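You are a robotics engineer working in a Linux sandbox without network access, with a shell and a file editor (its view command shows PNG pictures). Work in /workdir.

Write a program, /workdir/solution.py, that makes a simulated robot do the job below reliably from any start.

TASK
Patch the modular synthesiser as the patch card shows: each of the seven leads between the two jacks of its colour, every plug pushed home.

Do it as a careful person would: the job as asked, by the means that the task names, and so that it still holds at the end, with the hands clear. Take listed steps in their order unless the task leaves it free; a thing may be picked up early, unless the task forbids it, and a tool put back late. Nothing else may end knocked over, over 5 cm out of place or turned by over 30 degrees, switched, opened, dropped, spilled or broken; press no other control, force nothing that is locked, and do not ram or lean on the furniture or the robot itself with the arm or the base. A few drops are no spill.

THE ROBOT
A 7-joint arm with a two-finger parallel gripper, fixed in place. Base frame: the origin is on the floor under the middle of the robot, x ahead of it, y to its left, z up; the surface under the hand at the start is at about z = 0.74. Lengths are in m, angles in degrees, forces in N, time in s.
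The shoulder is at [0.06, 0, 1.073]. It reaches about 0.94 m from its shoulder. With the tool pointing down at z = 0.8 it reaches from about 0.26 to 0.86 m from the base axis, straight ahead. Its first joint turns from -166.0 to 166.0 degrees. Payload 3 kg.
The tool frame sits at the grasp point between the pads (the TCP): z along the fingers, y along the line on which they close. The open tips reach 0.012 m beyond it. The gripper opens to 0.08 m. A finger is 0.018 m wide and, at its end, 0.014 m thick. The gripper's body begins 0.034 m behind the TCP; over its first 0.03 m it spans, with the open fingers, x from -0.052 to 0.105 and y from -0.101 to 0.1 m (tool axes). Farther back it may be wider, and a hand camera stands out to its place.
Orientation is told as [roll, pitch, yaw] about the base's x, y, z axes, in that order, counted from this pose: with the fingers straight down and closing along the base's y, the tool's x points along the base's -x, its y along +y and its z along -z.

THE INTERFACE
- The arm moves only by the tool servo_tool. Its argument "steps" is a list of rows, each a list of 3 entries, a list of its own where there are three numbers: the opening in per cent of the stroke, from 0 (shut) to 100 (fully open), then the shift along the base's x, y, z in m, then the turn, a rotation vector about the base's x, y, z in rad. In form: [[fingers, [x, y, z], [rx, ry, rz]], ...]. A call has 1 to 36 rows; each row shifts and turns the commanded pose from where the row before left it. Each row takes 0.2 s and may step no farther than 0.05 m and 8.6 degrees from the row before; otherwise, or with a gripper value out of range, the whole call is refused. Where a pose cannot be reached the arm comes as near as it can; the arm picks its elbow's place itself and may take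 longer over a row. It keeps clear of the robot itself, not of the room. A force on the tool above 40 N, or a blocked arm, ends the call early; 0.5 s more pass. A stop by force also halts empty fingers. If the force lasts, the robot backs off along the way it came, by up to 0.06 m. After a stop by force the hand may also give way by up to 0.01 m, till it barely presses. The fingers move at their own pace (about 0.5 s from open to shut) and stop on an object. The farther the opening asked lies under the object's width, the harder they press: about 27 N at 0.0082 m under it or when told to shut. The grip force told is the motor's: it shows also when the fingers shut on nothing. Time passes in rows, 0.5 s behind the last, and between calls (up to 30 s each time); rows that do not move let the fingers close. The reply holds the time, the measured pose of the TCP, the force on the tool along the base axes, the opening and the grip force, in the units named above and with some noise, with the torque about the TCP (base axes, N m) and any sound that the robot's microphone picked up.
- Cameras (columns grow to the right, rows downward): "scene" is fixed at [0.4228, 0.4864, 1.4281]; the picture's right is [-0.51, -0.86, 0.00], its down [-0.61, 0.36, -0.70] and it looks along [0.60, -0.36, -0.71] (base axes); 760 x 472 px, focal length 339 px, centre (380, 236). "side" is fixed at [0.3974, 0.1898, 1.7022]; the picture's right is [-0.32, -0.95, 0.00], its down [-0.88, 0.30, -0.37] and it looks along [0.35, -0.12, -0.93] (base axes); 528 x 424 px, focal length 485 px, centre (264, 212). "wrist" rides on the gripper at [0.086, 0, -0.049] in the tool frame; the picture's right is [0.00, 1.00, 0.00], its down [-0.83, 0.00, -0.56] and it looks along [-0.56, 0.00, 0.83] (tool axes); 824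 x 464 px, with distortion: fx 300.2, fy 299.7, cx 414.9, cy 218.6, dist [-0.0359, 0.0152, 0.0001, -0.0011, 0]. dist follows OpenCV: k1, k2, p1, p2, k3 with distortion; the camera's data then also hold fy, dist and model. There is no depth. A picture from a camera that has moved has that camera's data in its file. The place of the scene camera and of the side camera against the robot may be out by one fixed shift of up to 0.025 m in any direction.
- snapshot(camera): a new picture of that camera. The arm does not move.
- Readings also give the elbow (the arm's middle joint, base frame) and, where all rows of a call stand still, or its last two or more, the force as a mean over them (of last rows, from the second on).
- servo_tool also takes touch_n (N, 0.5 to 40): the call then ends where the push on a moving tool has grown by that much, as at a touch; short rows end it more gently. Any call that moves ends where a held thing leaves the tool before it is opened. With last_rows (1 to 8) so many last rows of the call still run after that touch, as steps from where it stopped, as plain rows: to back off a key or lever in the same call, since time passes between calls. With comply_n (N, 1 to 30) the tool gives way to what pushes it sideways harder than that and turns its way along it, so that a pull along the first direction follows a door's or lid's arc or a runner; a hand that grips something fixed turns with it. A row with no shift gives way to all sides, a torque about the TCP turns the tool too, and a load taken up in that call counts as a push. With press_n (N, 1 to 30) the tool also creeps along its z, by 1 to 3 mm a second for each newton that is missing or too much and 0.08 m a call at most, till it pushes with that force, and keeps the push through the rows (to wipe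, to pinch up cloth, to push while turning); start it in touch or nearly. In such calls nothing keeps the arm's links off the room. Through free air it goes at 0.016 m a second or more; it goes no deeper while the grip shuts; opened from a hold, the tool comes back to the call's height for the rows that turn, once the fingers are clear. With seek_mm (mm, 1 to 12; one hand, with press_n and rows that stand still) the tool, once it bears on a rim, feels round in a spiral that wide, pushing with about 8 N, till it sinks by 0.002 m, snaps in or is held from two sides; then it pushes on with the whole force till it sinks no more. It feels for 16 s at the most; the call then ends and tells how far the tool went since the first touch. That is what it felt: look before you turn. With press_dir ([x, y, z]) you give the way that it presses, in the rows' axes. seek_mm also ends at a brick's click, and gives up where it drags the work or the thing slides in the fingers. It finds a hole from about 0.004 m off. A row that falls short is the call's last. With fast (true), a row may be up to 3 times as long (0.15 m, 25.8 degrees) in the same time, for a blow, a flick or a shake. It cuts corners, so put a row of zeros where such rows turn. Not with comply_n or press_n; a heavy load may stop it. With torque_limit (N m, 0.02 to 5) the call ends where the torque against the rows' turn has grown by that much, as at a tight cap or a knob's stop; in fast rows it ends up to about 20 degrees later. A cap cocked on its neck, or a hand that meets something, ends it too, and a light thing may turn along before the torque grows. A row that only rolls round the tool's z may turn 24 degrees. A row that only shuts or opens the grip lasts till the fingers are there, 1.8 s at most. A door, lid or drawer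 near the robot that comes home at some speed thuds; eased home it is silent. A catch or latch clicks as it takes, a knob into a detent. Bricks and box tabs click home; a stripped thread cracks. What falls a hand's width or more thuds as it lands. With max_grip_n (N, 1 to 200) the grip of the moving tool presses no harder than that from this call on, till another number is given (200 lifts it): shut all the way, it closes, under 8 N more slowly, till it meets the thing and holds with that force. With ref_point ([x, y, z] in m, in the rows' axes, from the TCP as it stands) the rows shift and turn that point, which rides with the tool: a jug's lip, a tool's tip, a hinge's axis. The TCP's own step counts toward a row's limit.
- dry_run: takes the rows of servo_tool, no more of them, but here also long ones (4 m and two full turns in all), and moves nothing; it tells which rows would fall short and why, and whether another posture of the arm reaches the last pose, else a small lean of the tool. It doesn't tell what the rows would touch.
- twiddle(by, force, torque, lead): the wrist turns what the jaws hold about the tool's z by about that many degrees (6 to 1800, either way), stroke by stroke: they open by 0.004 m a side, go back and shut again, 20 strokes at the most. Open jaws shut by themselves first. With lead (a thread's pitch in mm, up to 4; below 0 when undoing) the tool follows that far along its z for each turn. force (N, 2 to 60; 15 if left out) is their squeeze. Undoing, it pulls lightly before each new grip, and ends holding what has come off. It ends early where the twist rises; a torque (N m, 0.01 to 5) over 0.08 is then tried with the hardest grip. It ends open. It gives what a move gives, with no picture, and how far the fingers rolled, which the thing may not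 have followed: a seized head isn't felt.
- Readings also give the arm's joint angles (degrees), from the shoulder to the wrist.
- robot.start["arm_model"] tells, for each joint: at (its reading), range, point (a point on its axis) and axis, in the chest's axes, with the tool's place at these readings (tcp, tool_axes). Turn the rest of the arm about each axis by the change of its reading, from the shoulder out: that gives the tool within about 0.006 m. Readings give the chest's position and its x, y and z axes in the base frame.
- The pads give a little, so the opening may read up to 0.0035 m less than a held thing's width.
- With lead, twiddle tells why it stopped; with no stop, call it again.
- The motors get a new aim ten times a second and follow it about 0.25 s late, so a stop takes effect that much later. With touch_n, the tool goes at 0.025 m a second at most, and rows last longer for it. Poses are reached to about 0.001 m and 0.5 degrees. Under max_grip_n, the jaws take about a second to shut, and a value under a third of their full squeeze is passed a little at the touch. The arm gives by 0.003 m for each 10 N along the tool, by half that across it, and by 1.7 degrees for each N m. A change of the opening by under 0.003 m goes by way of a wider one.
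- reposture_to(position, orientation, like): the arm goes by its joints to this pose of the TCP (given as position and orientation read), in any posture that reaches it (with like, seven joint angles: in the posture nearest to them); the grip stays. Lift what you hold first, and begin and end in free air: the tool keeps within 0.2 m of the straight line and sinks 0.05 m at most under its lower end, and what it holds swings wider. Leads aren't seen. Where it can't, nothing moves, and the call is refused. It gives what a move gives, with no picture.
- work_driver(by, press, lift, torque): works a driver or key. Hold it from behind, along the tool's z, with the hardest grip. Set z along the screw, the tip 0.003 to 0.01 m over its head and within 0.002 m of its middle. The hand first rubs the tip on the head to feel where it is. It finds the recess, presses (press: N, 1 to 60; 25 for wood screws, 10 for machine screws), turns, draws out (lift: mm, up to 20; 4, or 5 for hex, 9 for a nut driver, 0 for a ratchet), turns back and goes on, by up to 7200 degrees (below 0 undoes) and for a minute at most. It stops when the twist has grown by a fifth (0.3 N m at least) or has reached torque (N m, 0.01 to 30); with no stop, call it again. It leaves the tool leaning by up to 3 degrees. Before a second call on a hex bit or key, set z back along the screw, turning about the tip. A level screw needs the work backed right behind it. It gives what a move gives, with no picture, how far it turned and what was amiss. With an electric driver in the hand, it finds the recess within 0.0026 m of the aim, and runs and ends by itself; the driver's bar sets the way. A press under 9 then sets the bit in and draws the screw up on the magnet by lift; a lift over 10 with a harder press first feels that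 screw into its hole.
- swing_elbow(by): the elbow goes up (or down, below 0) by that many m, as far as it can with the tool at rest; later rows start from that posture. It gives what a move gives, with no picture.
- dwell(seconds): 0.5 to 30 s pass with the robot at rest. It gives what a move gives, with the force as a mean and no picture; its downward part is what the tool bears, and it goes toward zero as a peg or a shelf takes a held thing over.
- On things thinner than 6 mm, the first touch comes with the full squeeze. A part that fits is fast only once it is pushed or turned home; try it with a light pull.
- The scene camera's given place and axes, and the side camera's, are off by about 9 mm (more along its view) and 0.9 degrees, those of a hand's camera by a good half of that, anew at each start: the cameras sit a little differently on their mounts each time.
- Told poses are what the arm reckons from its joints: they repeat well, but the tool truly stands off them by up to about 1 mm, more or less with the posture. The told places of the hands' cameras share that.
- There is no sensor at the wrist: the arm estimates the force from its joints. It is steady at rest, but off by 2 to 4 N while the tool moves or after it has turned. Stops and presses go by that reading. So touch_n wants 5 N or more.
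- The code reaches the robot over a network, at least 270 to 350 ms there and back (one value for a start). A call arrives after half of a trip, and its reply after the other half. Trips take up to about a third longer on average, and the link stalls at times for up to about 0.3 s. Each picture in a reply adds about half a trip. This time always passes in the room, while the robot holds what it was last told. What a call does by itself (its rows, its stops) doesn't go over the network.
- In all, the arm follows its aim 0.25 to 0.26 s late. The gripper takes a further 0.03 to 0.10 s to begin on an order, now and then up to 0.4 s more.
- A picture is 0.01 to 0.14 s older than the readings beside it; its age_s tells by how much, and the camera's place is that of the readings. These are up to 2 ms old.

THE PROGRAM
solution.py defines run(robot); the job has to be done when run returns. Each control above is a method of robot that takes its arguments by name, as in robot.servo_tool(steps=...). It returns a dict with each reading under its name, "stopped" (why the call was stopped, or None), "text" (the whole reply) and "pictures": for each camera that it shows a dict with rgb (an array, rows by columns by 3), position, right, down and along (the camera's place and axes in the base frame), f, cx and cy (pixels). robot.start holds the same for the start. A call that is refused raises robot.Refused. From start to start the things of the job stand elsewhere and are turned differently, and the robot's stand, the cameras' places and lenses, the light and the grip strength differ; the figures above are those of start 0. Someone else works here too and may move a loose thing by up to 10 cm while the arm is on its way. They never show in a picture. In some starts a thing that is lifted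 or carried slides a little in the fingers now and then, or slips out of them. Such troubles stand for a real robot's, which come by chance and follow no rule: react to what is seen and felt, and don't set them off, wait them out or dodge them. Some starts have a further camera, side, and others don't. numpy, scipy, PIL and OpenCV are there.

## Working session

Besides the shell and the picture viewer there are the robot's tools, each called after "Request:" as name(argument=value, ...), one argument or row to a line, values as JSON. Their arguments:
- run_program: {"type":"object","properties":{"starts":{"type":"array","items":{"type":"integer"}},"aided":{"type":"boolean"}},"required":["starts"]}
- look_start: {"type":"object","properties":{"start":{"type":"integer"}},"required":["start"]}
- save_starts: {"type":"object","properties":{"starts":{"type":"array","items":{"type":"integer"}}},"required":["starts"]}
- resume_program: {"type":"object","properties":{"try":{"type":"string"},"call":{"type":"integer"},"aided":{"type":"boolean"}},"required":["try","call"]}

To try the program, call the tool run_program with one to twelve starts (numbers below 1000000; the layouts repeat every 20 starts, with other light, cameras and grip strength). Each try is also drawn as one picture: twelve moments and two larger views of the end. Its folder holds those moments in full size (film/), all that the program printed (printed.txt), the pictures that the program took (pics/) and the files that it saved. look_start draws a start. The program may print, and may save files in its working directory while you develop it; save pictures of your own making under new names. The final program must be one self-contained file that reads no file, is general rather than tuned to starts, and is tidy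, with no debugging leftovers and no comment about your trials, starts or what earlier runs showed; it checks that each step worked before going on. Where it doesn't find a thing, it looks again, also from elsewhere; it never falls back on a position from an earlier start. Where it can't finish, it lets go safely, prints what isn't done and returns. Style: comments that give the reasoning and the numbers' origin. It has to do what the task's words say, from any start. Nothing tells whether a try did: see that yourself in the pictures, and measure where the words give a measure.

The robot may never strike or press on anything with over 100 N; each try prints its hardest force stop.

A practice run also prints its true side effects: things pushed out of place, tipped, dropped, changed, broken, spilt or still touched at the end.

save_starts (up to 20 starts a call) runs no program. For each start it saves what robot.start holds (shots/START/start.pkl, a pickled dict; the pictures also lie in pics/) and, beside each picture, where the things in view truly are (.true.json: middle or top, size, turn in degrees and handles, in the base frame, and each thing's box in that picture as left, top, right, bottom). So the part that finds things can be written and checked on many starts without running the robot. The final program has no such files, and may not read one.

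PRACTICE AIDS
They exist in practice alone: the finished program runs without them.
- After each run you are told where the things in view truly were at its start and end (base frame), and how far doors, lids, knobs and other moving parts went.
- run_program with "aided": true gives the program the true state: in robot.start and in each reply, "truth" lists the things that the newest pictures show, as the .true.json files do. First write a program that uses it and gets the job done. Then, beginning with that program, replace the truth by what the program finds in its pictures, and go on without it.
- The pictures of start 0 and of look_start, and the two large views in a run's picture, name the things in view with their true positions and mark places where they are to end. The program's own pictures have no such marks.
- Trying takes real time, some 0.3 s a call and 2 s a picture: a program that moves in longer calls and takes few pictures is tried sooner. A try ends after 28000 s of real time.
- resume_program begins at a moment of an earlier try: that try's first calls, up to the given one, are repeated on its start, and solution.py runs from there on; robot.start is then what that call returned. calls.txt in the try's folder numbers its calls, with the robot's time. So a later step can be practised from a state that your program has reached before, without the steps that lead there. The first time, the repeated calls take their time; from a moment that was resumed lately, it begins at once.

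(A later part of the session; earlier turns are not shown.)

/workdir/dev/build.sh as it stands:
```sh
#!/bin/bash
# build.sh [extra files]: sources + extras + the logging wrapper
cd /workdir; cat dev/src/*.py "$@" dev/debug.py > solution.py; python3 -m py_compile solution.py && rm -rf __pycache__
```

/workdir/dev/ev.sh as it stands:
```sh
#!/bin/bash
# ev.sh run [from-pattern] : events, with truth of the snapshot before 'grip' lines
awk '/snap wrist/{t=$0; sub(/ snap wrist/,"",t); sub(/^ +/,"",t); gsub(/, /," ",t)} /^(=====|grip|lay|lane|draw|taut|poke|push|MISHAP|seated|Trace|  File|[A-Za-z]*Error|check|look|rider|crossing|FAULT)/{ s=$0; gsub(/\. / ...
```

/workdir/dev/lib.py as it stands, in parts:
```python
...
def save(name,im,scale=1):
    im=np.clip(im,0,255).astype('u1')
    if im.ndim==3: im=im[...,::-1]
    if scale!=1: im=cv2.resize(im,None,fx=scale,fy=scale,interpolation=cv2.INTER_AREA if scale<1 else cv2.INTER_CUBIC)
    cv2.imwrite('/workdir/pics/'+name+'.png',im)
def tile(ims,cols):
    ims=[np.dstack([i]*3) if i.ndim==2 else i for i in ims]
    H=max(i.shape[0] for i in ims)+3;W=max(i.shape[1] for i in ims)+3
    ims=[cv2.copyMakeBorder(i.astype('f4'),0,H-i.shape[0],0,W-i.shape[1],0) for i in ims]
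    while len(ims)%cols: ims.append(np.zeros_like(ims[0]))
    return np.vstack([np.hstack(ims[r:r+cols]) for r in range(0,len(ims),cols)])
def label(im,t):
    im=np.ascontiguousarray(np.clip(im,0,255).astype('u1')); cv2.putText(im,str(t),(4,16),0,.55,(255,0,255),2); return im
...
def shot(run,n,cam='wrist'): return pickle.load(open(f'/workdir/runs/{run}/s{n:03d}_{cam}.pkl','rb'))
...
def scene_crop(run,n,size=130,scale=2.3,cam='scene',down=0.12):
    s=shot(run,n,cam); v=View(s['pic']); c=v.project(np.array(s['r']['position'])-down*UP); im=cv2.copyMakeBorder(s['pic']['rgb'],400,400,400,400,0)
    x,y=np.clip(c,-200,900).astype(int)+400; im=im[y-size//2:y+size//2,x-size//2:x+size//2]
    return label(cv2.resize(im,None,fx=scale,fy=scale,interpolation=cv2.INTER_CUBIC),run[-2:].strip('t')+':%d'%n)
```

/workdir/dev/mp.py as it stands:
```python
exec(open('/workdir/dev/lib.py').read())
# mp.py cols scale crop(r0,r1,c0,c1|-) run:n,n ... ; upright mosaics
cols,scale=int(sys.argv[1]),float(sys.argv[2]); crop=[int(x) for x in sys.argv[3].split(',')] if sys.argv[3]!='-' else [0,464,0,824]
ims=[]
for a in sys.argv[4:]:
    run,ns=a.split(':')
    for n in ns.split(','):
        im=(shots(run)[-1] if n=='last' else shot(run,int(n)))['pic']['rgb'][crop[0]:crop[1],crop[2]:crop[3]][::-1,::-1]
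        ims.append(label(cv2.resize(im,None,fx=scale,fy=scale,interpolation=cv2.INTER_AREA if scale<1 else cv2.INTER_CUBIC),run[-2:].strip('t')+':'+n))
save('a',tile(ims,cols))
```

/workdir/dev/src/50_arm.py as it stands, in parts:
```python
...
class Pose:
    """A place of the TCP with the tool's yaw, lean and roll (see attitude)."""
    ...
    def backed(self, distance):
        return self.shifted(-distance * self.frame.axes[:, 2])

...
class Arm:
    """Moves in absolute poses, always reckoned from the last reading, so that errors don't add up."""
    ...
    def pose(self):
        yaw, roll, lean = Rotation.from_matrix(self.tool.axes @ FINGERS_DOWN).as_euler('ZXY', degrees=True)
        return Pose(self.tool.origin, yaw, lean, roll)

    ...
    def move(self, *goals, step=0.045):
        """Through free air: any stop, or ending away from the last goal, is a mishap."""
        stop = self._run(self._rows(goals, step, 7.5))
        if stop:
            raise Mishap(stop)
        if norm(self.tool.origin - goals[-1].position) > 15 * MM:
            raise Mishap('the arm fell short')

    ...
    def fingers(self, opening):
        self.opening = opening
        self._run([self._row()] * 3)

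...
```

```bash
cd /workdir; dev/ev.sh 026_start37 "===== yellow" | cut -c1-130 | grep -v "^push\|^crossing set" | head -100
```

```text
===== yellow 2
grip yellow ready [-407 -166 -45] [-62 45 0] 1.4 | #97 [-260 -225 -45] t90 [-256 -183 -45] t90
grip yellow barrel [-264 -226 -45] [83 0 0] 3.9 | #100 [-260 -225 -45] t90 [-256 -183 -45] t90
crossing {'pink'}
lay [ -60 -267 -46] -75 0.4
===== yellow 2
grip yellow ready [ -62 -269 -45] [-73 45 0] 0.4 | #118 [-62 -268 -44] t86 [284 -212 -45] t90
lane [-125 -261 -45] -7
poke 0 0 6.6 4 0 | #133 [-97 -43 55] t1 [-110 -100 -34] t51
===== yellow 3
grip yellow barrel [-286 90 -45] [ 26 -15 0] 6.1 | #143 [-97 -43 11] t1 [-109 -101 -34] t51
grip yellow barrel [-115 -96 -45] [185 30 0] 6.9 | #146 [-97 -43 11] t1 [-105 -108 -35] t54
grip yellow barrel [-106 -110 -45] [ 46 -15 -10] 5.2 | #149 [-97 -43 11] t0 [-105 -108 -35] t56
grip yellow barrel [-111 -101 -45] [ 4 -15 0] 5.8 | #152 [-97 -43 11] t0 [-105 -108 -35] t56
grip yellow barrel [-105 -99 -45] [171 30 0] 6.9 | #155 [-97 -43 11] t0 [-105 -108 -35] t56
MISHAP yellow no steady grip | #158 [-97 -43 11] t0 [-105 -108 -35] t56
===== yellow 3
grip yellow barrel [-109 -104 -45] [ 5 -15 0] 5.6 | #163 [-97 -43 11] t0 [-105 -108 -35] t56
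grip yellow cable [-263 56 -45] [214 0 0] 8.6 | #166 [-97 -43 11] t0 [-105 -108 -35] t56
grip yellow ready [-110 -89 -45] [182 45 0] 2.0 | #169 [-97 -43 11] t0 [-105 -108 -35] t56
grip yellow barrel [-106 -107 -45] [ 5 -15 0] 5.4 | #172 [-97 -43 11] t0 [-105 -108 -35] t56
grip yellow ready [-110 -89 -45] [183 30 0] 3.2 | #175 [-97 -43 11] t0 [-105 -108 -35] t56
MISHAP yellow no steady grip | #178 [-97 -43 11] t0 [-105 -108 -35] t56
===== yellow 3
grip yellow cable [-264 57 -45] [215 15 0] 11.0 | #183 [-97 -43 11] t0 [-105 -108 -35] t56
grip yellow barrel [-110 -104 -45] [ 5 -15 0] 5.6 | #186 [-97 -43 11] t0 [-105 -108 -35] t56
grip yellow ready [-111 -89 -45] [184 45 0] 2.1 | #189 [-97 -43 11] t0 [-106 -109 -35] t56
grip yellow barrel [-224 22 -45] [222 0 10] 7.8 | #192 [-97 -43 11] t0 [-106 -109 -35] t56
grip yellow barrel [-107 -107 -45] [ 7 -15 0] 5.4 | #195 [-97 -43 11] t0 [-106 -109 -35] t56
MISHAP yellow no steady grip | #198 [-97 -43 11] t0 [-106 -109 -35] t56
===== yellow 3
grip yellow barrel [-327 56 -45] [ 88 -15 -10] 4.9 | #203 [-97 -43 11] t0 [-106 -109 -35] t56
grip yellow barrel [-111 -104 -45] [ 41 -15 -10] 5.3 | #206 [-97 -43 11] t0 [-106 -109 -35] t56
draw [ -98 -263 -45] [180 0 0]
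===== yellow 3
grip yellow ready [-127 -202 -45] [45 30 0] 1.6 | #225 [-97 -43 11] t0 [-124 -202 -45] t90
poke 0 0 3.1 4 16 | #238 [-97 -43 11] t0 [-15 -3 64] t15
===== blue 4
grip blue barrel [-284 -40 -45] [83 15 0] 4.5 | #251 [-281 -40 -45] t90 [-284 -11 -45] t90
lay [ -60 -267 -46] -75 0.4
===== blue 4
grip blue ready [ -57 -265 -45] [-51 45 0] 0.3 | #269 [-56 -264 -43] t81 [215 -182 -45] t90
crossing {'purple'}
lane [ -69 -261 -45] -7
poke 0 0 7.0 4 0 | #284 [-42 -43 54] t1 [-57 -104 -32] t46
===== blue 5
grip blue ready [-69 -90 -45] [194 45 0] 2.4 | #294 [-41 -43 11] t1 [-59 -103 -33] t49
grip blue barrel [ -61 -100 -45] [ 1 -15 0] 5.7 | #297 [-41 -43 11] t1 [-59 -103 -33] t49
grip blue ready [-60 -88 -45] [178 45 0] 2.0 | #300 [-41 -43 11] t1 [-59 -103 -33] t49
grip blue barrel [ -62 -101 -45] [182 30 0] 6.9 | #303 [-41 -43 11] t1 [-59 -103 -33] t49
look blue
grip blue barrel [-55 -99 -45] [191 30 10] 6.3 | #318 [-41 -43 11] t1 [-59 -103 -33] t49
grip blue barrel [ -59 -103 -45] [ 2 -15 0] 5.7 | #321 [-41 -43 11] t1 [-59 -103 -33] t49
grip blue ready [-62 -87 -45] [179 45 0] 2.0 | #324 [-41 -43 11] t1 [-59 -103 -33] t49
grip blue barrel [ -61 -100 -45] [182 30 0] 6.9 | #327 [-41 -43 11] t1 [-59 -103 -33] t49
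===== blue 5
lane [ -15 -261 -45] 7
poke 0 0 0.4 0 1 | #346 [-42 -42 54] t2 [-28 -169 -45] t89
poke 0 -2.2 6.5 2 2 | #351 [-42 -42 36] t1 [-29 -170 -45] t90
===== blue 5
grip blue ready [ -31 -168 -45] [17 30 0] 2.5 | #361 [-41 -43 11] t1 [-29 -170 -45] t90
poke 0 0 3.2 8 15 | #374 [-41 -42 11] t0 [12 -3 66] t14
===== green 6
grip green ready [251 63 -45] [-102 30 0] 3.9 | #388 [250 64 -45] t90 [243 104 -45] t90
lane [ -97 -261 -45] -7
poke 0 0 3.8 6 15 | #403 [-71 -37 53] t14 [-110 -233 -42] t76
===== green 7
grip green ready [-113 -229 -45] [18 45 0] 0.8 | #415 [-69 -42 11] t1 [-111 -230 -45] t90
poke 0 0 6.3 4 1 | #428 [-69 -42 11] t1 [42 -9 66] t0
===== orange 8
grip orange ready [235 -26 -45] [-115 45 0] 0.6 | #440 
lane [ -99 -261 -45] 7
poke 0 0 6.1 2 1 | #455 
===== orange 9
grip orange ready [-348 34 -45] [198 45 0] 1.0 | #465 
grip orange ready [-328 -5 -45] [201 45 0] 1.8 | #468 
grip orange ready [-147 -180 -45] [19 30 0] 3.5 | #471 
grip orange barrel [-178 -140 -45] [19 15 0] 5.4 | #474 
grip orange cable [-299 -34 -45] [51 15 0] 8.3 | #477 
MISHAP orange no steady grip | #480 
===== orange 9
grip orange ready [-335 39 -45] [207 30 0] 2.7 | #485 
grip orange barrel [-299 7 -45] [47 0 0] 4.1 | #488 
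grip orange barrel [-259 -53 -45] [55 0 0] 4.6 | #491 
grip orange barrel [-303 -19 -45] [46 0 0] 3.8 | #495 
grip orange ready [-233 -47 -45] [47 30 0] 3.0 | #498 
MISHAP orange no steady grip | #501 
MISHAP in recover the arm fell short
===== orange 9
grip orange cable [-316 25 -45] [48 0 0] 8.2 | #510 
grip orange barrel [-262 -18 -45] [ 45 15 -10] 4.8 | #513 
grip orange barrel [-255 24 -45] [ 28 0 -10] 4.8 | #516 
grip orange ready [-312 23 -45] [201 45 0] 2.4 | #519 
grip orange barrel [-280 -10 -45] [50 15 0] 4.6 | #522 
MISHAP orange no steady grip | #525 
===== orange 9
grip orange barrel [-137 -157 -45] [22 0 0] 4.3 | #530 
crossing {'pink'}
draw [-126 -263 -45] [0 0 0]
===== orange 9
```

```bash
cd /workdir; python3 dev/mp.py 3 0.62 - 026_start37:97,118,133,143,269,284,294,455,465 && echo ok; awk '/#121 /,/#133 /' runs/026_start37/log.txt | sed -e 's/ t=[0-9.]* w=[0-9]*//' | cut -c1-200
```

```text
ok
   #121 snap wrist [-62, -268, -44] t86 [284, -212, -45] t90
   #122 dry_run every row is in reach
   #123 servo[4] p=[0.4584, 0.042, 0.7693] o=[0.0, 44.9, -78.0] f=[1.8, -0.9, 2.5] g=0.0180 q=[-10, 25, 3, 139, 57, 50, 19] e=[0.27, -0.03, 1.32]  
   #124 servo[7] p=[0.457, 0.0424, 0.755] o=[0.0, 44.9, -78.1] f=[-1.6, 0.0, -0.8] g=0.0180 q=[-10, 28, 3, 138, 58, 49, 18] e=[0.28, -0.04, 1.31] {'touch_n': 14} 
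   #125 servo[3] p=[0.457, 0.0423, 0.7551] o=[0.0, 44.9, -78.1] f=[-1.6, -0.09, -1.21] g=0.0090 q=[-11, 28, 3, 138, 58, 49, 18] e=[0.28, -0.04, 1.31]  
   #126 servo[3] p=[0.4566, 0.0427, 0.7751] o=[0.0, 44.9, -78.1] f=[-0.5, 0.4, -0.3] g=0.0090 q=[-10, 24, 3, 140, 57, 51, 20] e=[0.26, -0.03, 1.33]  
   #127 snap wrist [-62, -269, -24] t86 [283, -212, -45] t90
held yellow 19.5 10.1 3.5 from 20.9 10.1 6.0
crossing set()
lane [-125. -261.  -45.] -7
   #128 servo[11] p=[0.4572, 0.0434, 1.24] o=[0.2, 10.1, -78.5] f=[-2.1, 0.4, -1.6] g=0.0090 q=[-11, -28, 10, 121, 14, 89, 75] e=[-0.01, 0.03, 1.39]  
   #129 servo[18] p=[0.4022, 0.0816, 1.2394] o=[-0.2, 14.9, 50.3] f=[-11.1, -8.5, -2.5] g=0.0090 q=[14, -28, 3, 121, -7, 100, -34] e=[-0.02, -0.01, 1.39]  
   #130 servo[17] p=[0.608, 0.0666, 0.9099] o=[-0.8, -36.1, 51.1] f=[-10.9, -7.3, -2.7] g=0.0090 q=[19, 11, -13, 134, 78, 27, -114] e=[0.2, 0.03, 1.37]  
   #131 servo[6] p=[0.6754, 0.0646, 0.8527] o=[0.8, -41.5, 17.0] f=[-7.4, -4.1, -1.4] g=0.0090 q=[22, 29, -12, 116, 127, 11, -128] e=[0.28, 0.07, 1.31]  
   #132 dry_run every row is in reach
   #133 snap wrist [-97, -43, 55] t1 [-110, -100, -34] t51
```

View /workdir/pics/a.png

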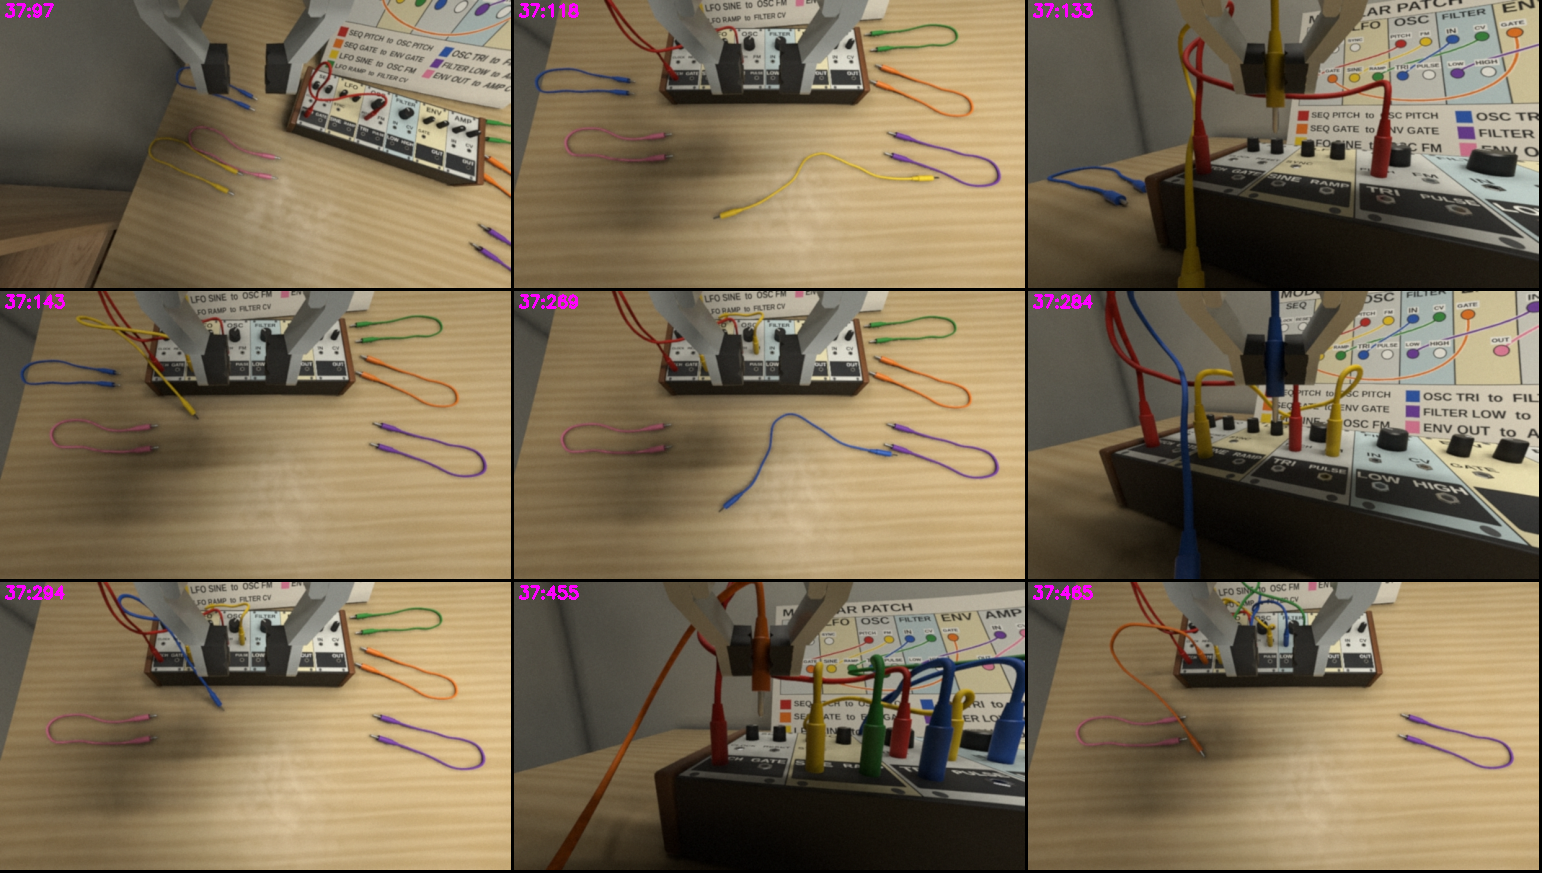

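```bash
cd /workdir; args=""; for s in 26 27 31 33 36 38; do ns=$(awk '/^grip/{g=$3; gl=$0} /snap wrist/{n=substr($1,2)} /^crossing/{if(g=="cable") {printf "%s,", n; print gl > "/dev/stderr"}}' runs/026_start$s/log.txt); args="$args 026_start$s:${ns%,}"; done; echo $args; python3 dev/mp.py 3 0.62 - $args && echo ok
```

```text
026_start26:293 026_start27:32,238,414,576 026_start31:150 026_start33:484 026_start36:349 026_start38:31
okgrip green cable [314. -61. -45.] [ 32. -15.   0.] 8.1
grip red cable [-307.  149.  -46.] [ 74. -15.   0.] 10.4
grip blue cable [-291.   99.  -46.] [18.  0.  0.] 7.9
grip orange cable [269.  70. -45.] [ 60. -15.   0.] 8.2
grip pink cable [-319.   -9.  -46.] [80.  0.  0.] 6.7
grip blue cable [-239.   31.  -45.] [-72. -15.   0.] 7.0
grip pink cable [-327.  -88.  -45.] [88.  0.  0.] 6.8
grip orange cable [307. 100. -45.] [-74.   0.   0.] 8.1
grip red cable [-260.  133.  -45.] [-72.   0.   0.] 6.8
```

View /workdir/pics/a.png

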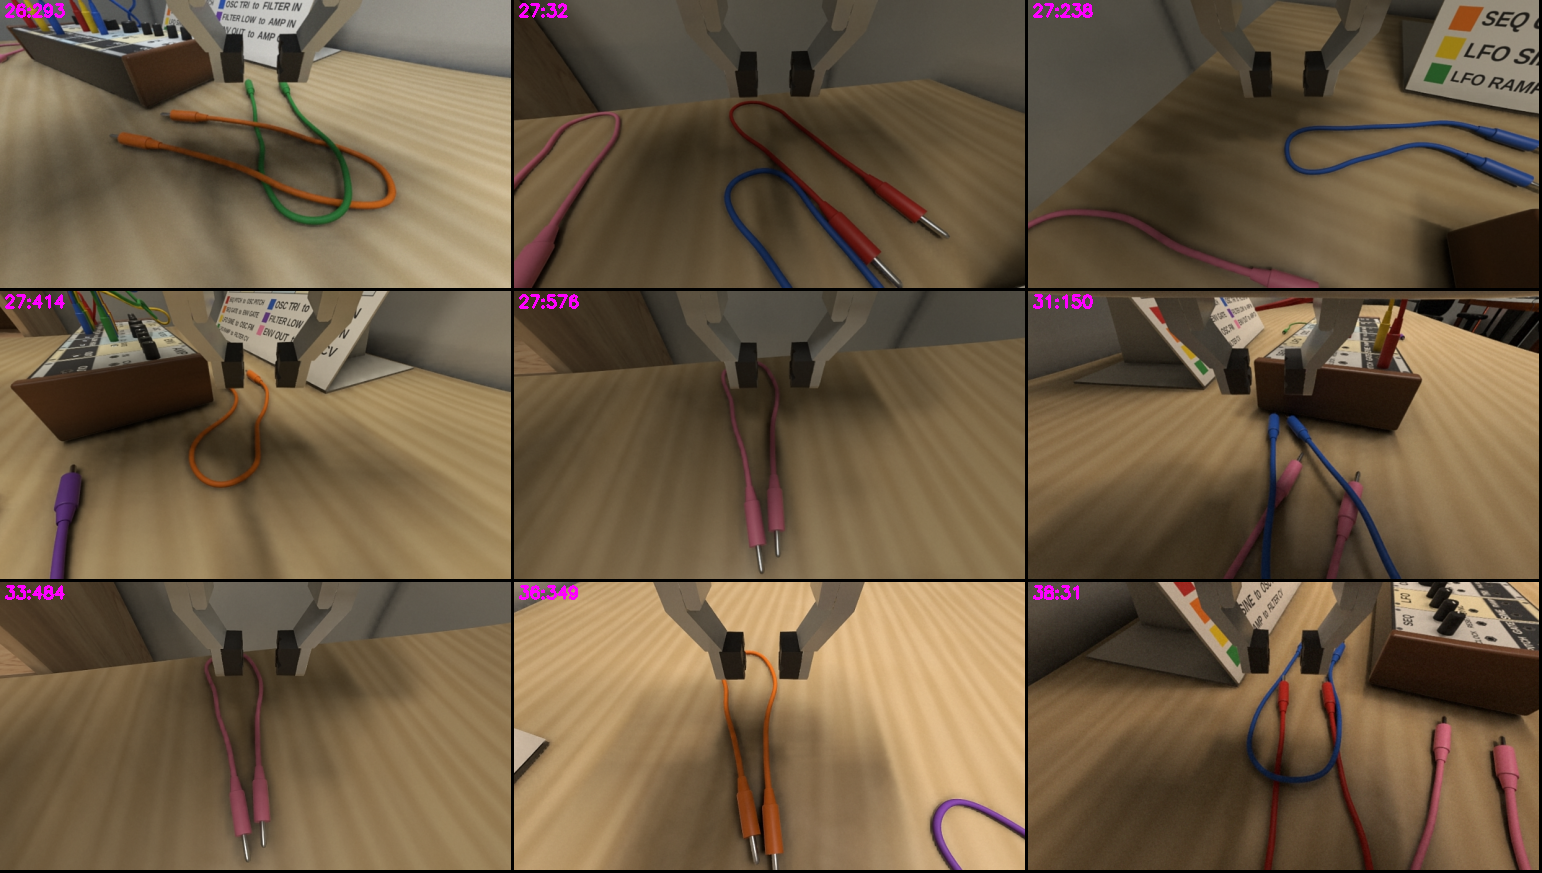

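```bash
cd /workdir; cat dev/exp_hook.py; echo ------; cat dev/exp_fault.py | head -60; ls runs/026_start30 | grep -v "^s[0-9]"; ls runs/026_start30/pics | head -5; sed -n '330,336p' runs/026_start30/calls.txt | cut -c1-150; ls runs/026_start30/film
```

```text
def run(robot):
    arm = Arm(robot); arm.opening = 0.018
    arm.look(); p = arm.pose
    arm.opening = 0.08
    for roll in (0, 60, -60, 0):
        arm.move(Pose(raised(p.position, 0.86) - 0.03 * heading(p.yaw), p.yaw, 0, roll)); arm.look()
    arm.opening = 0.018
    arm.move(p); arm.look()
------
def run(robot):
    k = which(robot); job = Job(robot); arm = job.arm
    only = {3: ['green', 'orange'], 6: ['green', 'orange'], 11: ['red', 'blue'], 4: ['red', 'yellow', 'blue'], 2: ['red', 'yellow', 'blue'], 14: ['red', 'yellow', 'blue']}[k]
    missing = job.missing
    job.missing = lambda: [c for c in missing() if c in only]
    done = set(); insert = job.insert
    def once(tag):
        if tag in done: return False
        done.add(tag); print('FAULT', tag); return True
    def insert2(colour, jack):
        if k == 4 and colour == 'red' and jack[0] == 'front' and once('a'): raise Mishap('fault first')
        if k == 4 and colour == 'blue' and jack[0] == 'back' and once('b'): raise Mishap('fault second')
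        if k == 2 and colour == 'yellow' and jack[0] == 'back' and once('c'):
            arm.fingers(0.018); arm.fingers(0.0); raise Mishap('fault drop second')
        if k == 14 and colour == 'blue' and jack[0] == 'front' and once('f'):
            arm.fingers(0.018); arm.fingers(0.0); raise Mishap('fault drop first')
        insert(colour, jack)
        if k == 14 and colour == 'red' and jack[0] == 'front' and once('d'): job.fetches[colour] = 9
        if k == 4 and colour == 'blue' and jack[0] == 'back' and once('e'):
            del job.seated[('back', 5)], job.seated[('front', 2)]; arm.popped = True
    job.insert = insert2
    job.run()
calls.txt
film
film.png
log.txt
pics
printed.txt
solution.py
state.pkl
000_scene.json
000_scene.png
000_side.json
000_side.png
000_wrist.json
330 614.0 s dry_run
331 615.4 s servo_tool
332 617.6 s servo_tool
333 619.3 s servo_tool
334 620.7 s servo_tool
335 624.6 s servo_tool
336 627.0 s servo_tool
00_0s.png
01_81s.png
02_132s.png
03_273s.png
04_431s.png
05_740s.png
06_914s.png
07_1252s.png
08_1544s.png
09_2108s.png
10_2462s.png
11_2763s.png
```

```bash
cd /workdir; cat > dev/exp_kink.py <<'E'
def run(robot):
    arm = Arm(robot); arm.opening = 0.0
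    def pics():
        for c in ('scene', 'side', 'wrist'): robot.snapshot(camera=c)
    pics()
    arm.move(Pose([0.2983, -0.577, 0.89], -129.6, 0)); pics()
    arm.move(Pose([0.2848, -0.5506, 1.2397], -129.8, 10)); pics()
    arm.move(Pose([0.3777, -0.2321, 1.2406], -149.8, 0)); pics()
    arm.move(Pose([0.3777, -0.2321, 1.105], -149.8, 0), step=0.03); pics()
    arm.move(Pose([0.3777, -0.2321, 0.94], -149.8, 0), step=0.03); pics()
    arm.move(Pose([0.26, -0.30, 0.871], -149.8, 7), step=0.03); pics()
    arm.move(Pose([0.1416, -0.3686, 0.8023], -149.8, 15), step=0.03); pics()
    arm.move(Pose([0.1416, -0.3686, 0.7632], -149.8, 15), step=0.02); pics()
    arm.fingers(0.018); arm.move(arm.pose.backed(0.05)); pics()
E
dev/build.sh dev/exp_kink.py
```

```text
(no output)
```

Request:
resume_program(
  try="026_start30",
  call=334,
  aided=true,
)

```text
start 30: the program ran to its end; ended at 656 s after 40 calls; force stops 0; side effects: none; picture: runs/027_start30/film.png
truly, at the start (base frame, m): red modular lead middle [0.782, -0.239, 0.743]; red patch plug middle [0.709, -0.324, 0.745], turned 108.0 degrees; red patch plug middle [0.748, -0.336, 0.745], turned 151.0 degrees; blue modular lead middle [0.789, -0.15, 0.744]; blue patch plug middle [0.706, -0.219, 0.745], turned -41.0 degrees; blue patch plug middle [0.733, -0.243, 0.745], turned -41.0 degrees; pink modular lead middle [0.766, -0.095, 0.743]; pink patch plug middle [0.662, -0.141, 0.745], turned 1.0 degrees; pink patch plug middle [0.69, -0.16, 0.745], turned -49.0 degrees; yellow modular lead middle [0.637, -0.021, 0.743]; yellow patch plug middle [0.557, -0.095, 0.745], turned -26.0 degrees; yellow patch plug middle [0.591, -0.12, 0.745], turned 29.0 degrees; green modular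 lead middle [0.422, -0.718, 0.743]; green patch plug middle [0.508, -0.653, 0.745], turned 103.0 degrees; green patch plug middle [0.527, -0.69, 0.745], turned -40.0 degrees; orange modular lead middle [0.258, -0.619, 0.743]
truly, at the end (base frame, m): red modular lead middle [0.554, -0.228, 0.816]; red patch plug middle [0.579, -0.203, 0.801], turned 168.0 degrees; red patch plug middle [0.524, -0.306, 0.802], turned -51.0 degrees; blue modular lead middle [0.524, -0.351, 0.832]; blue patch plug middle [0.5, -0.282, 0.801], turned 166.0 degrees; blue patch plug middle [0.484, -0.346, 0.802], turned 163.0 degrees; pink modular lead middle [0.765, -0.095, 0.743]; pink patch plug middle [0.663, -0.141, 0.745], turned -40.0 degrees; pink patch plug middle [0.686, -0.155, 0.745], turned -55.0 degrees; yellow modular lead middle [0.57, -0.308, 0.825]; yellow patch plug middle [0.54, -0.242, 0.801], turned 145.0 degrees; yellow patch plug middle [0.504, -0.326, 0.801], turned -82.0 degrees; green modular lead middle [0.535, -0.341, 0.851]; green patch plug middle [0.52, -0.262, 0.801], turned -37.0 degrees; green patch plug middle [0.465, -0.365, 0.801], turned -80.0 degrees; orange modular lead middle [0.228, -0.336, 0.751]
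END wall 54 calls 40
```

```bash
cd /workdir; cat > dev/t31.py <<'E'
exec(open('/workdir/dev/lib.py').read())
run=sys.argv[1]
ims=[]
for cam in ('scene','side','wrist'):
    ns=sorted(int(f.split('/s')[-1].split('_')[0]) for f in glob.glob(f'/workdir/runs/{run}/s[0-9]*_{cam}.pkl'))
    for n in ns[:10]:
        if cam=='wrist':
            im=shot(run,n)['pic']['rgb'][::-1,::-1][:,180:644]; ims.append(label(cv2.resize(im,(299,299),interpolation=cv2.INTER_AREA),n))
        elif cam=='scene': ims.append(scene_crop(run,n,cam=cam,down=0.1))
save('a',tile(ims,5))
E
python3 dev/t31.py 027_start30 && echo ok
```

```text
ok
```

View /workdir/pics/a.png

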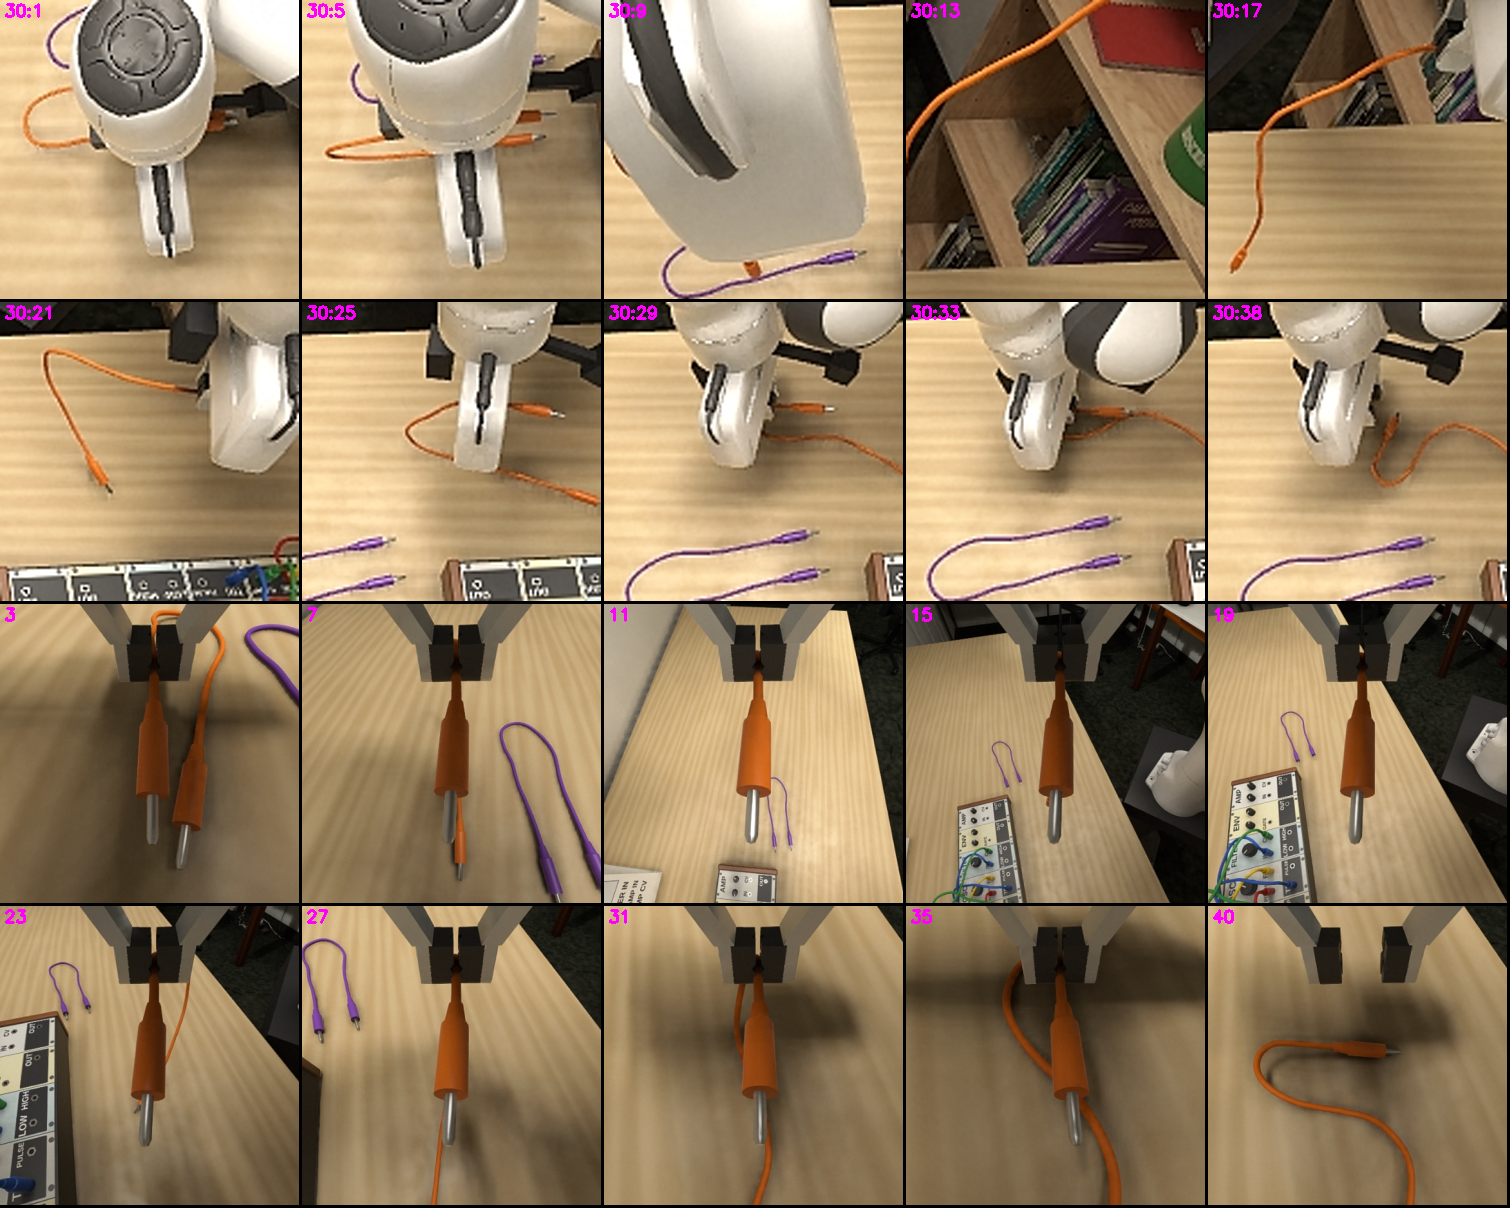

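```bash
cd /workdir; f() { sed -e 's/ t=[0-9.]* w=[0-9]*//' -e 's/ f=\[[^]]*\]//' | cut -c1-220; }; awk '/#498 /,/#510 /' runs/026_start37/log.txt | f; echo; dev/ev.sh 026_start23 "===== pink" | cut -c1-140; dev/ev.sh 026_start31 "===== pink" | cut -c1-140 | grep -v "^push"
```

```text
   #498 snap wrist 
   #499 dry_run every row is in reach
grip orange ready [-233.  -47.  -45.] [47. 30.  0.] 3.0
   #500 servo[11] p=[0.7178, 0.2278, 0.8072] o=[-0.2, 29.8, 42.6] g=0.0177 q=[24, 72, -4, 40, -7, 96, -20] e=[0.36, 0.13, 1.09]  
   #501 snap wrist 
   #502 dry_run every row is in reach
MISHAP orange no steady grip
   #503 servo[3] p=[0.7178, 0.2279, 0.8074] o=[-0.3, 29.7, 42.6] g=0.0177 q=[24, 72, -4, 40, -7, 96, -20] e=[0.36, 0.13, 1.09]  
   #504 servo[4] p=[0.7161, 0.2275, 0.9587] o=[-0.2, 29.7, 42.6] g=0.0177 q=[24, 67, -5, 27, -7, 114, -23] e=[0.36, 0.12, 1.12]  ['out of reach, approached as far as the arm can: row 4 (row 4: the arm is stretched; short
MISHAP in recover the arm fell short
   #505 servo[1] p=[0.714, 0.2266, 0.979] o=[-0.3, 29.6, 42.6] g=0.0177 q=[25, 65, -9, 27, -4, 115, -24] e=[0.36, 0.12, 1.13]  
   #506 repos[0] p=[0.7138, 0.2267, 0.9801] o=[0.1, -0.2, 19.0] g=0.0177 q=[21, 30, -3, 90, 2, 60, -1] e=[0.27, 0.08, 1.31] {'position': [0.714, 0.2266, 0.98], 'orientation': [0.0, 0.0, 19.110340691161895], 'like': [19.1
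   #507 servo[3] p=[0.7139, 0.2267, 0.9798] o=[0.1, -0.1, 19.0] g=0.0177 q=[21, 30, -3, 90, 2, 60, -1] e=[0.28, 0.08, 1.3]  
   #508 servo[1] p=[0.7139, 0.2267, 0.9799] o=[0.1, -0.1, 19.0] g=0.0177 q=[21, 30, -3, 90, 2, 60, -1] e=[0.28, 0.08, 1.3]  
   #509 servo[7] p=[0.5331, -0.0182, 0.9953] o=[0.2, 20.1, -4.5] g=0.0177 q=[10, 4, -12, 123, 2, 74, 1] e=[0.16, 0.0, 1.38]  
===== orange 9
   #510 snap wrist 

===== pink 12
grip pink ready [-192 -140 -45] [96 30 0] 2.1 | #608 [-189 -142 -45] t90 [-176 -103 -45] t90
crossing set()
lane [ 71 -261 -45] -7
poke 0 0 2.8 -2 0 | #623 [97 -39 52] t16 [62 -226 -42] t75
push 0 - 1.6 8 1.6
push 2 - -8.3 9 0.5
push -2 - -9.3 10 -0.7
push 4 - -11.0 11 0.0
push -4 - -11.0 12 -0.1
MISHAP pink the fingers did not get the standing plug | #633 [99 -46 5] t90 [59 -218 -45] t90
check 0.5 -1.5 -0.5 -1.5 1.0 -1.5 0.5 0.0 1.0 -1.0 0.5 -1.0 - -
===== pink 12
grip pink ready [ 57 -217 -45] [25 45 0] 0.8 | #649 [106 -56 5] t90 [59 -219 -45] t90
crossing set()
lane [ 19 -248 -45] -21
poke 0 0 6.2 5 3 | #664 [-31 -183 -44] t87 [98 -45 53] t5
push 0 - 3.9 14 0.7
push 2 - 3.6 13 1.0
push -2 snap -0.1 11 -0.2
===== pink 13
grip pink ready [ -34 -181 -45] [21 30 0] 2.4 | #676 [-32 -183 -44] t86 [99 -43 11] t1
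crossing set()
poke 0 0 3.8 6 12 | #689 [152 -5 65] t12 [99 -43 11] t1
push 0 snap 1.1 9 -0.5
check 0.5 -1.0 0.0 -1.0 1.5 -1.0 0.5 0.5 1.0 -0.5 1.0 -0.5 1.5 -0.5
seated 14 set()
===== pink 12
grip pink barrel [-268 -30 -45] [-65 0 0] 5.0 | #474 [-266 -31 -45] t90 [-258 11 -45] t90
crossing set()
lay [ 180 -234 -46] 75 0.4
===== pink 12
grip pink ready [ 178 -232 -45] [75 45 0] 0.4 | #492 [178 -232 -44] t85 [-153 -114 -45] t90
crossing set()
lane [ 71 -261 -45] -7
poke 0 0 6.5 0 0 | #508 [97 -43 54] t1 [77 -110 -34] t53
===== pink 13
grip pink barrel [ 80 -108 -45] [ 9 -15 0] 5.2 | #518 [98 -43 11] t0 [78 -111 -34] t53
grip pink ready [ 69 -89 -45] [190 45 0] 3.5 | #521 [98 -43 11] t0 [78 -111 -34] t53
grip pink barrel [ 73 -105 -45] [ 5 -15 0] 5.7 | #524 [98 -43 11] t0 [78 -111 -34] t53
grip pink ready [ 72 -89 -45] [186 45 0] 3.4 | #527 [98 -43 11] t0 [78 -111 -34] t53
grip pink barrel [ 75 -107 -45] [ 6 -15 0] 5.6 | #530 [98 -43 11] t0 [78 -111 -34] t53
MISHAP pink no steady grip | #533 [98 -43 11] t0 [78 -111 -34] t53
===== pink 13
grip pink barrel [ 79 -106 -45] [-10 -15 0] 6.0 | #537 [98 -43 11] t0 [78 -111 -34] t53
grip pink ready [ 76 -89 -45] [180 45 0] 3.2 | #540 [98 -43 11] t0 [78 -111 -34] t53
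grip pink barrel [ 75 -107 -45] [ 6 -15 0] 5.7 | #543 [98 -43 11] t0 [78 -111 -34] t53
look pink
grip pink barrel [ 86 -107 -45] [ 7 -15 10] 6.7 | #558 [98 -43 11] t0 [78 -111 -34] t53
grip pink ready [ 65 -89 -45] [194 45 0] 4.2 | #561 [98 -43 11] t0 [78 -111 -34] t53
grip pink barrel [ 73 -105 -45] [ 5 -15 0] 5.7 | #564 [98 -43 11] t0 [78 -111 -34] t53
===== pink 13
lane [ 19 -248 -45] -21
poke 0 0 7.3 4 0 | #584 [98 -43 53] t0 [74 -85 -38] t65
===== pink 13
look pink
===== pink 13
lane [ 125 -261 -45] 7
poke 0 0 0.9 0 1 | #620 [98 -43 53] t1 [120 -77 -42] t75
poke 0 -2.2 -0.2 4 0 | #625 [98 -42 37] t2 [119 -77 -45] t90
poke 0 2.2 0.2 2 0 | #630 [98 -46 36] t0 [119 -78 -45] t90
poke 1.9 -1.1 6.3 2 0 | #635 [97 -40 37] t2 [119 -78 -45] t90
===== pink 13
look pink
===== pink 13
lane [ -28 -223 -45] -35
poke 0 0 6.9 1 0 | #671 [98 -43 54] t1 [49 -90 -38] t64
===== pink 13
look pink
===== pink 13
lane [ 177 -248 -45] 21
poke 0 0 7.0 4 0 | #707 [97 -43 53] t2 [134 -77 -45] t90
===== pink 13
look pink
check 0.0 -1.0 0.0 -1.0 0.0 -1.5 0.5 -0.5 0.5 -0.5 0.5 0.0 - 0.0
===== pink 13
lane [ 71 -261 -45] -7
poke 0 0 7.1 5 0 | #751 [98 -43 54] t0 [97 -83 -42] t75
===== pink 13
look pink
===== pink 13
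lane [ 224 -223 -45] 35
poke 0 0 -0.1 0 2 | #789 [98 -43 53] t0 [193 -160 -45] t90
poke 0 -2.2 6.9 0 0 | #794 [97 -41 36] t1 [192 -160 -45] t90
===== pink 13
grip pink ready [ 190 -159 -45] [30 30 0] 2.7 | #804 [98 -43 11] t1 [192 -160 -45] t90
crossing set()
poke 0 0 2.8 4 15 | #817 [98 -43 11] t0 [152 -4 65] t15
check 0.0 -1.0 0.0 -1.0 0.0 -1.5 0.5 -0.5 0.5 -0.5 0.5 0.0 0.5 -0.5
seated 14 set()
```

```bash
cd /workdir; python3 dev/stat.py 026 | sed -e 's/ [.jS(0-9)R]\+ / /g' | cut -c1-200; python3 dev/mp.py 3 0.62 - 026_start31:477,492,508,518,584,594,620,630,804 && echo ok
```

```text
026_start23 
  red: lay L35>(18,97 t57 b-15) D>(97,200 t75 r45) 
  yel: L-7>(-77,126 t81 r30) S 
  blu: lay S L-21>(-63,168 t90 r30) (7) j j .j j j j j Rj !tphsb D>(29,170 t90 r45) !tfdng ! S 
  gre: j S L-7>(-113,220 t83 r45) lay D>(0,204 t75 r45) 
  ora: L7>(-50,131 t-1 r30) (10) 
  pur: S L-7>(-78,196 t-1 r45) !npsob j 
  pin: j j !tfdng j L-21>(-130,140 t86 r30) S
026_start26 
  red: lay L7>(-83,65 t76 b15) D>(-11,179 t84 r30) j 
  yel: j L-7>(-52,120 t90 b0) D>(-2,204 t90 r45) 
  blu: lay L-7>(-36,71 t54 b-15) D>(-17,182 t90 r45) 
  gre: lay L-7>(-59,153 t75 r30) (8) 
  ora: S L-7>(-56,110 t-1 b0) D>(-34,119 t-1 b0) D>(-29,140 t-1 r30) S 
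  pur: L-7>(-27,189 t-1 r45) !tphsb D>(-4,205 t-1 r45) 
  pin: L-7>(-41,98 t64 b-15) D>(-4,217 t75 r45) !npsob .S
026_start27 
  red: lay (10) S L35>(57,102 t66 b-15) D>(2,144 t70 c15) D>(-9,155 t75 b15) D>(-11,169 t75 r45) 
  yel: L-7>(-74,123 t90 r45) S 
  blu: lay S L-7>(-29,107 t90 b0) D>(-21,169 t75 r30) (8) 
  gre: S L-7>(-31,107 t68 b0) D>(-39,154 t90 r30) S 
  ora: lay j j Rj S L-7>(7,127 t-1 r30) (12) 
  pur: j L-7>(-36,166 t-1 r30) (11) 
  pin: lay j j RS L-7>(-50,127 t78 r30) (11) j j .j j j j j Rj S
026_start30 
  red: lay L7>(19,121 t83 b0) D>(3,228 t75 r45) 
  yel: j L-7>(-64,128 t90 r30) j 
  blu: j L-7>(-34,91 t60 b-15) D>(-11,199 t86 r45) 
  gre: (16) S L-7>(-67,108 t61 b0) D>(-2,198 t90 r45) 
  ora: lay lay L-7>(-82,6 t-1 c30) !tfcdo !tfcdo !nsg !nsg !nsg (9) (9) (10) (10) S L-21>(-97,-36 t-1 c30) D>(-122,32 t-1 c30) !tfcdo 
  pur: D>(234,62 t-1 r45) L-7>(-51,158 t-1 r30) (9) 
  pin: lay .j L-21>(-83,155 t90 r30) j 
  ora: !thclf lay !rtafs lay !rtafs lay !rtafs !afs !rtafs lay L-35>(-56,133 t-1 r45) !sir4t D>(-7,170 t-1 r45) j j ......j j j ...!tpdng D>(22,175 t-1 r45) !tfdng !nsg j ! .(6) .(6) (6) !tpdng ! !tfc
026_start31 
  red: L35>(47,114 t90 b0) D>(25,191 t80 r45) 
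  yel: L-7>(-95,128 t90 r30) S 
  blu: lay L-7>(-53,116 t67 b0) D>(0,214 t90 r45) 
  gre: S L-7>(-65,135 t76 r30) 
  ora: L-7>(-47,111 t-1 b0) D>(-48,95 t-1 b-15) D>(-42,100 t-1 b-15) D>(-24,120 t-1 b0) D>(-31,128 t-1 r30) j 
  pur: L-7>(-49,193 t-1 r45) 
  pin: lay L-7>(-20,68 t53 b-15) !nsg ....S .S S L35>(94,117 t90 r30) S
026_start32 
  red: j L35>(85,119 t75 r30) 
  yel: S L-7>(-89,120 t86 b0) D>(0,204 t90 r45) S 
  blu: lay S L-7>(-18,53 t55 b0) L-21>(-86,162 t90 r30) S 
  gre: L-7>(-35,175 t75 r45) S 
  ora: S L-7>(-59,112 t-1 b0) D>(-32,120 t-1 b0) D>(-35,124 t-1 r30) j 
  pur: L-7>(-69,161 t-1 r30) j 
  pin: lay L-7>(-47,132 t76 r30) j j j .S
026_start33 
  red: (16) L21>(53,129 t90 r30) j 
  yel: L-7>(-76,119 t90 r45) D>(-13,146 t75 r30) 
  blu: lay L-7>(-39,143 t87 r30) j 
  gre: S L-7>(-50,142 t81 r30) S 
  ora: j L-7>(-60,37 t-1 r45) D>(-38,99 t-1 b-15) D>(-32,112 t-1 b0) D>(-18,147 t-1 r30) S 
  pur: lay L-7>(-66,86 t-1 b-15) D>(0,203 t-1 r45) 
  pin: lay L-7>(-1,53 t42 r45) L-21>(-54,142 t85 r30) S
026_start34 
  red: lay S L21>(-7,68 t46 b-15) !tfdng L35>(79,98 t58 b-15) D>(-10,181 t88 r45) 
  yel: lay L-7>(-89,41 t76 c15) S L7>(-35,129 t87 r30) (16) (19) S 
  blu: lay L-7>(-76,176 t75 r45) 
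  gre: S L-7>(-79,84 t56 b-15) D>(8,165 t90 r30) j j S 
  ora: j L7>(-36,101 t-1 b-15) D>(1,210 t-1 r45) S 
  pur: L-7>(-90,200 t-1 r45) 
  pin: S L-7>(-72,130 t75 r30) j S
026_start35 
  red: lay L7>(-15,50 t88 b30) D>(-1,239 t90 r45) 
  yel: S L-7>(-79,112 t90 r45) D>(-30,141 t75 r30) S 
  blu: lay S L-7>(-46,161 t75 r30) S 
  gre: L-7>(-40,143 t75 r30) S 
  ora: L-7>(-85,111 t-1 b0) D>(-151,-119 t-1 r45) S 
  pur: S L-7>(-6,43 t-1 r45) !tfdng S S L7>(-2,49 t-1 r45) S L-35>(-65,77 t-1 b0) D>(-2,151 t-1 r45) 
  pin: j L-7>(-40,134 t76 r30) S
026_start36 
  red: lay S L7>(-59,72 t87 b0) D>(-8,189 t90 r45) 
  yel: j L-7>(-64,116 t90 r45) D>(-22,152 t75 r30) .j S 
  blu: j L-7>(-64,125 t69 b0) S 
  gre: !tfcdo !tfcdo j S L-7>(-30,129 t68 r30) j 
  ora: lay S L-7>(-37,43 t-1 r30) !tfdng ! S 
  pur: lay S L-7>(-101,111 t-1 b0) D>(-15,171 t-1 r30) 
  pin: S L-7>(-105,157 t75 r30) j S
026_start37 
  red: S L21>(27,104 t90 b0) D>(-9,172 t75 r45) 
  yel: lay L-7>(-11,58 t51 b-15) !nsg !nsg !nsg D>(-26,159 t90 r30) S 
  blu: lay L-7>(-17,60 t49 r45) L7>(13,127 t90 r30) S 
  gre: j L-7>(-41,187 t90 r45) 
  ora: L7>(-222,-77 t-1 r45) !nsg !nsg !rtafs !nsg D>(-7,196 t-1 r45) 
  pur: j j !tphsb lay (16) S L7>(-23,162 t-1 r30) S 
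  pin: S L-7>(-20,90 t62 b-15) D>(2,229 t75 r45) .S
026_start38 
  red: lay j L-35>(-132,142 t90 r45) S 
  yel: L-7>(-84,97 t90 r45) D>(-11,184 t75 r30) .j 
  blu: lay L-7>(-40,160 t75 r30) S 
  gre: S L-7>(-47,136 t68 r30) j 
  ora: !tfdng S L-7>(-89,105 t-1 r30) !tfcdo D>(-34,128 t-1 r30) S 
  pur: L-7>(-50,92 t-1 b-15) D>(1,208 t-1 r45) 
  pin: S L-7>(-52,126 t75 r30) j S
ok
```

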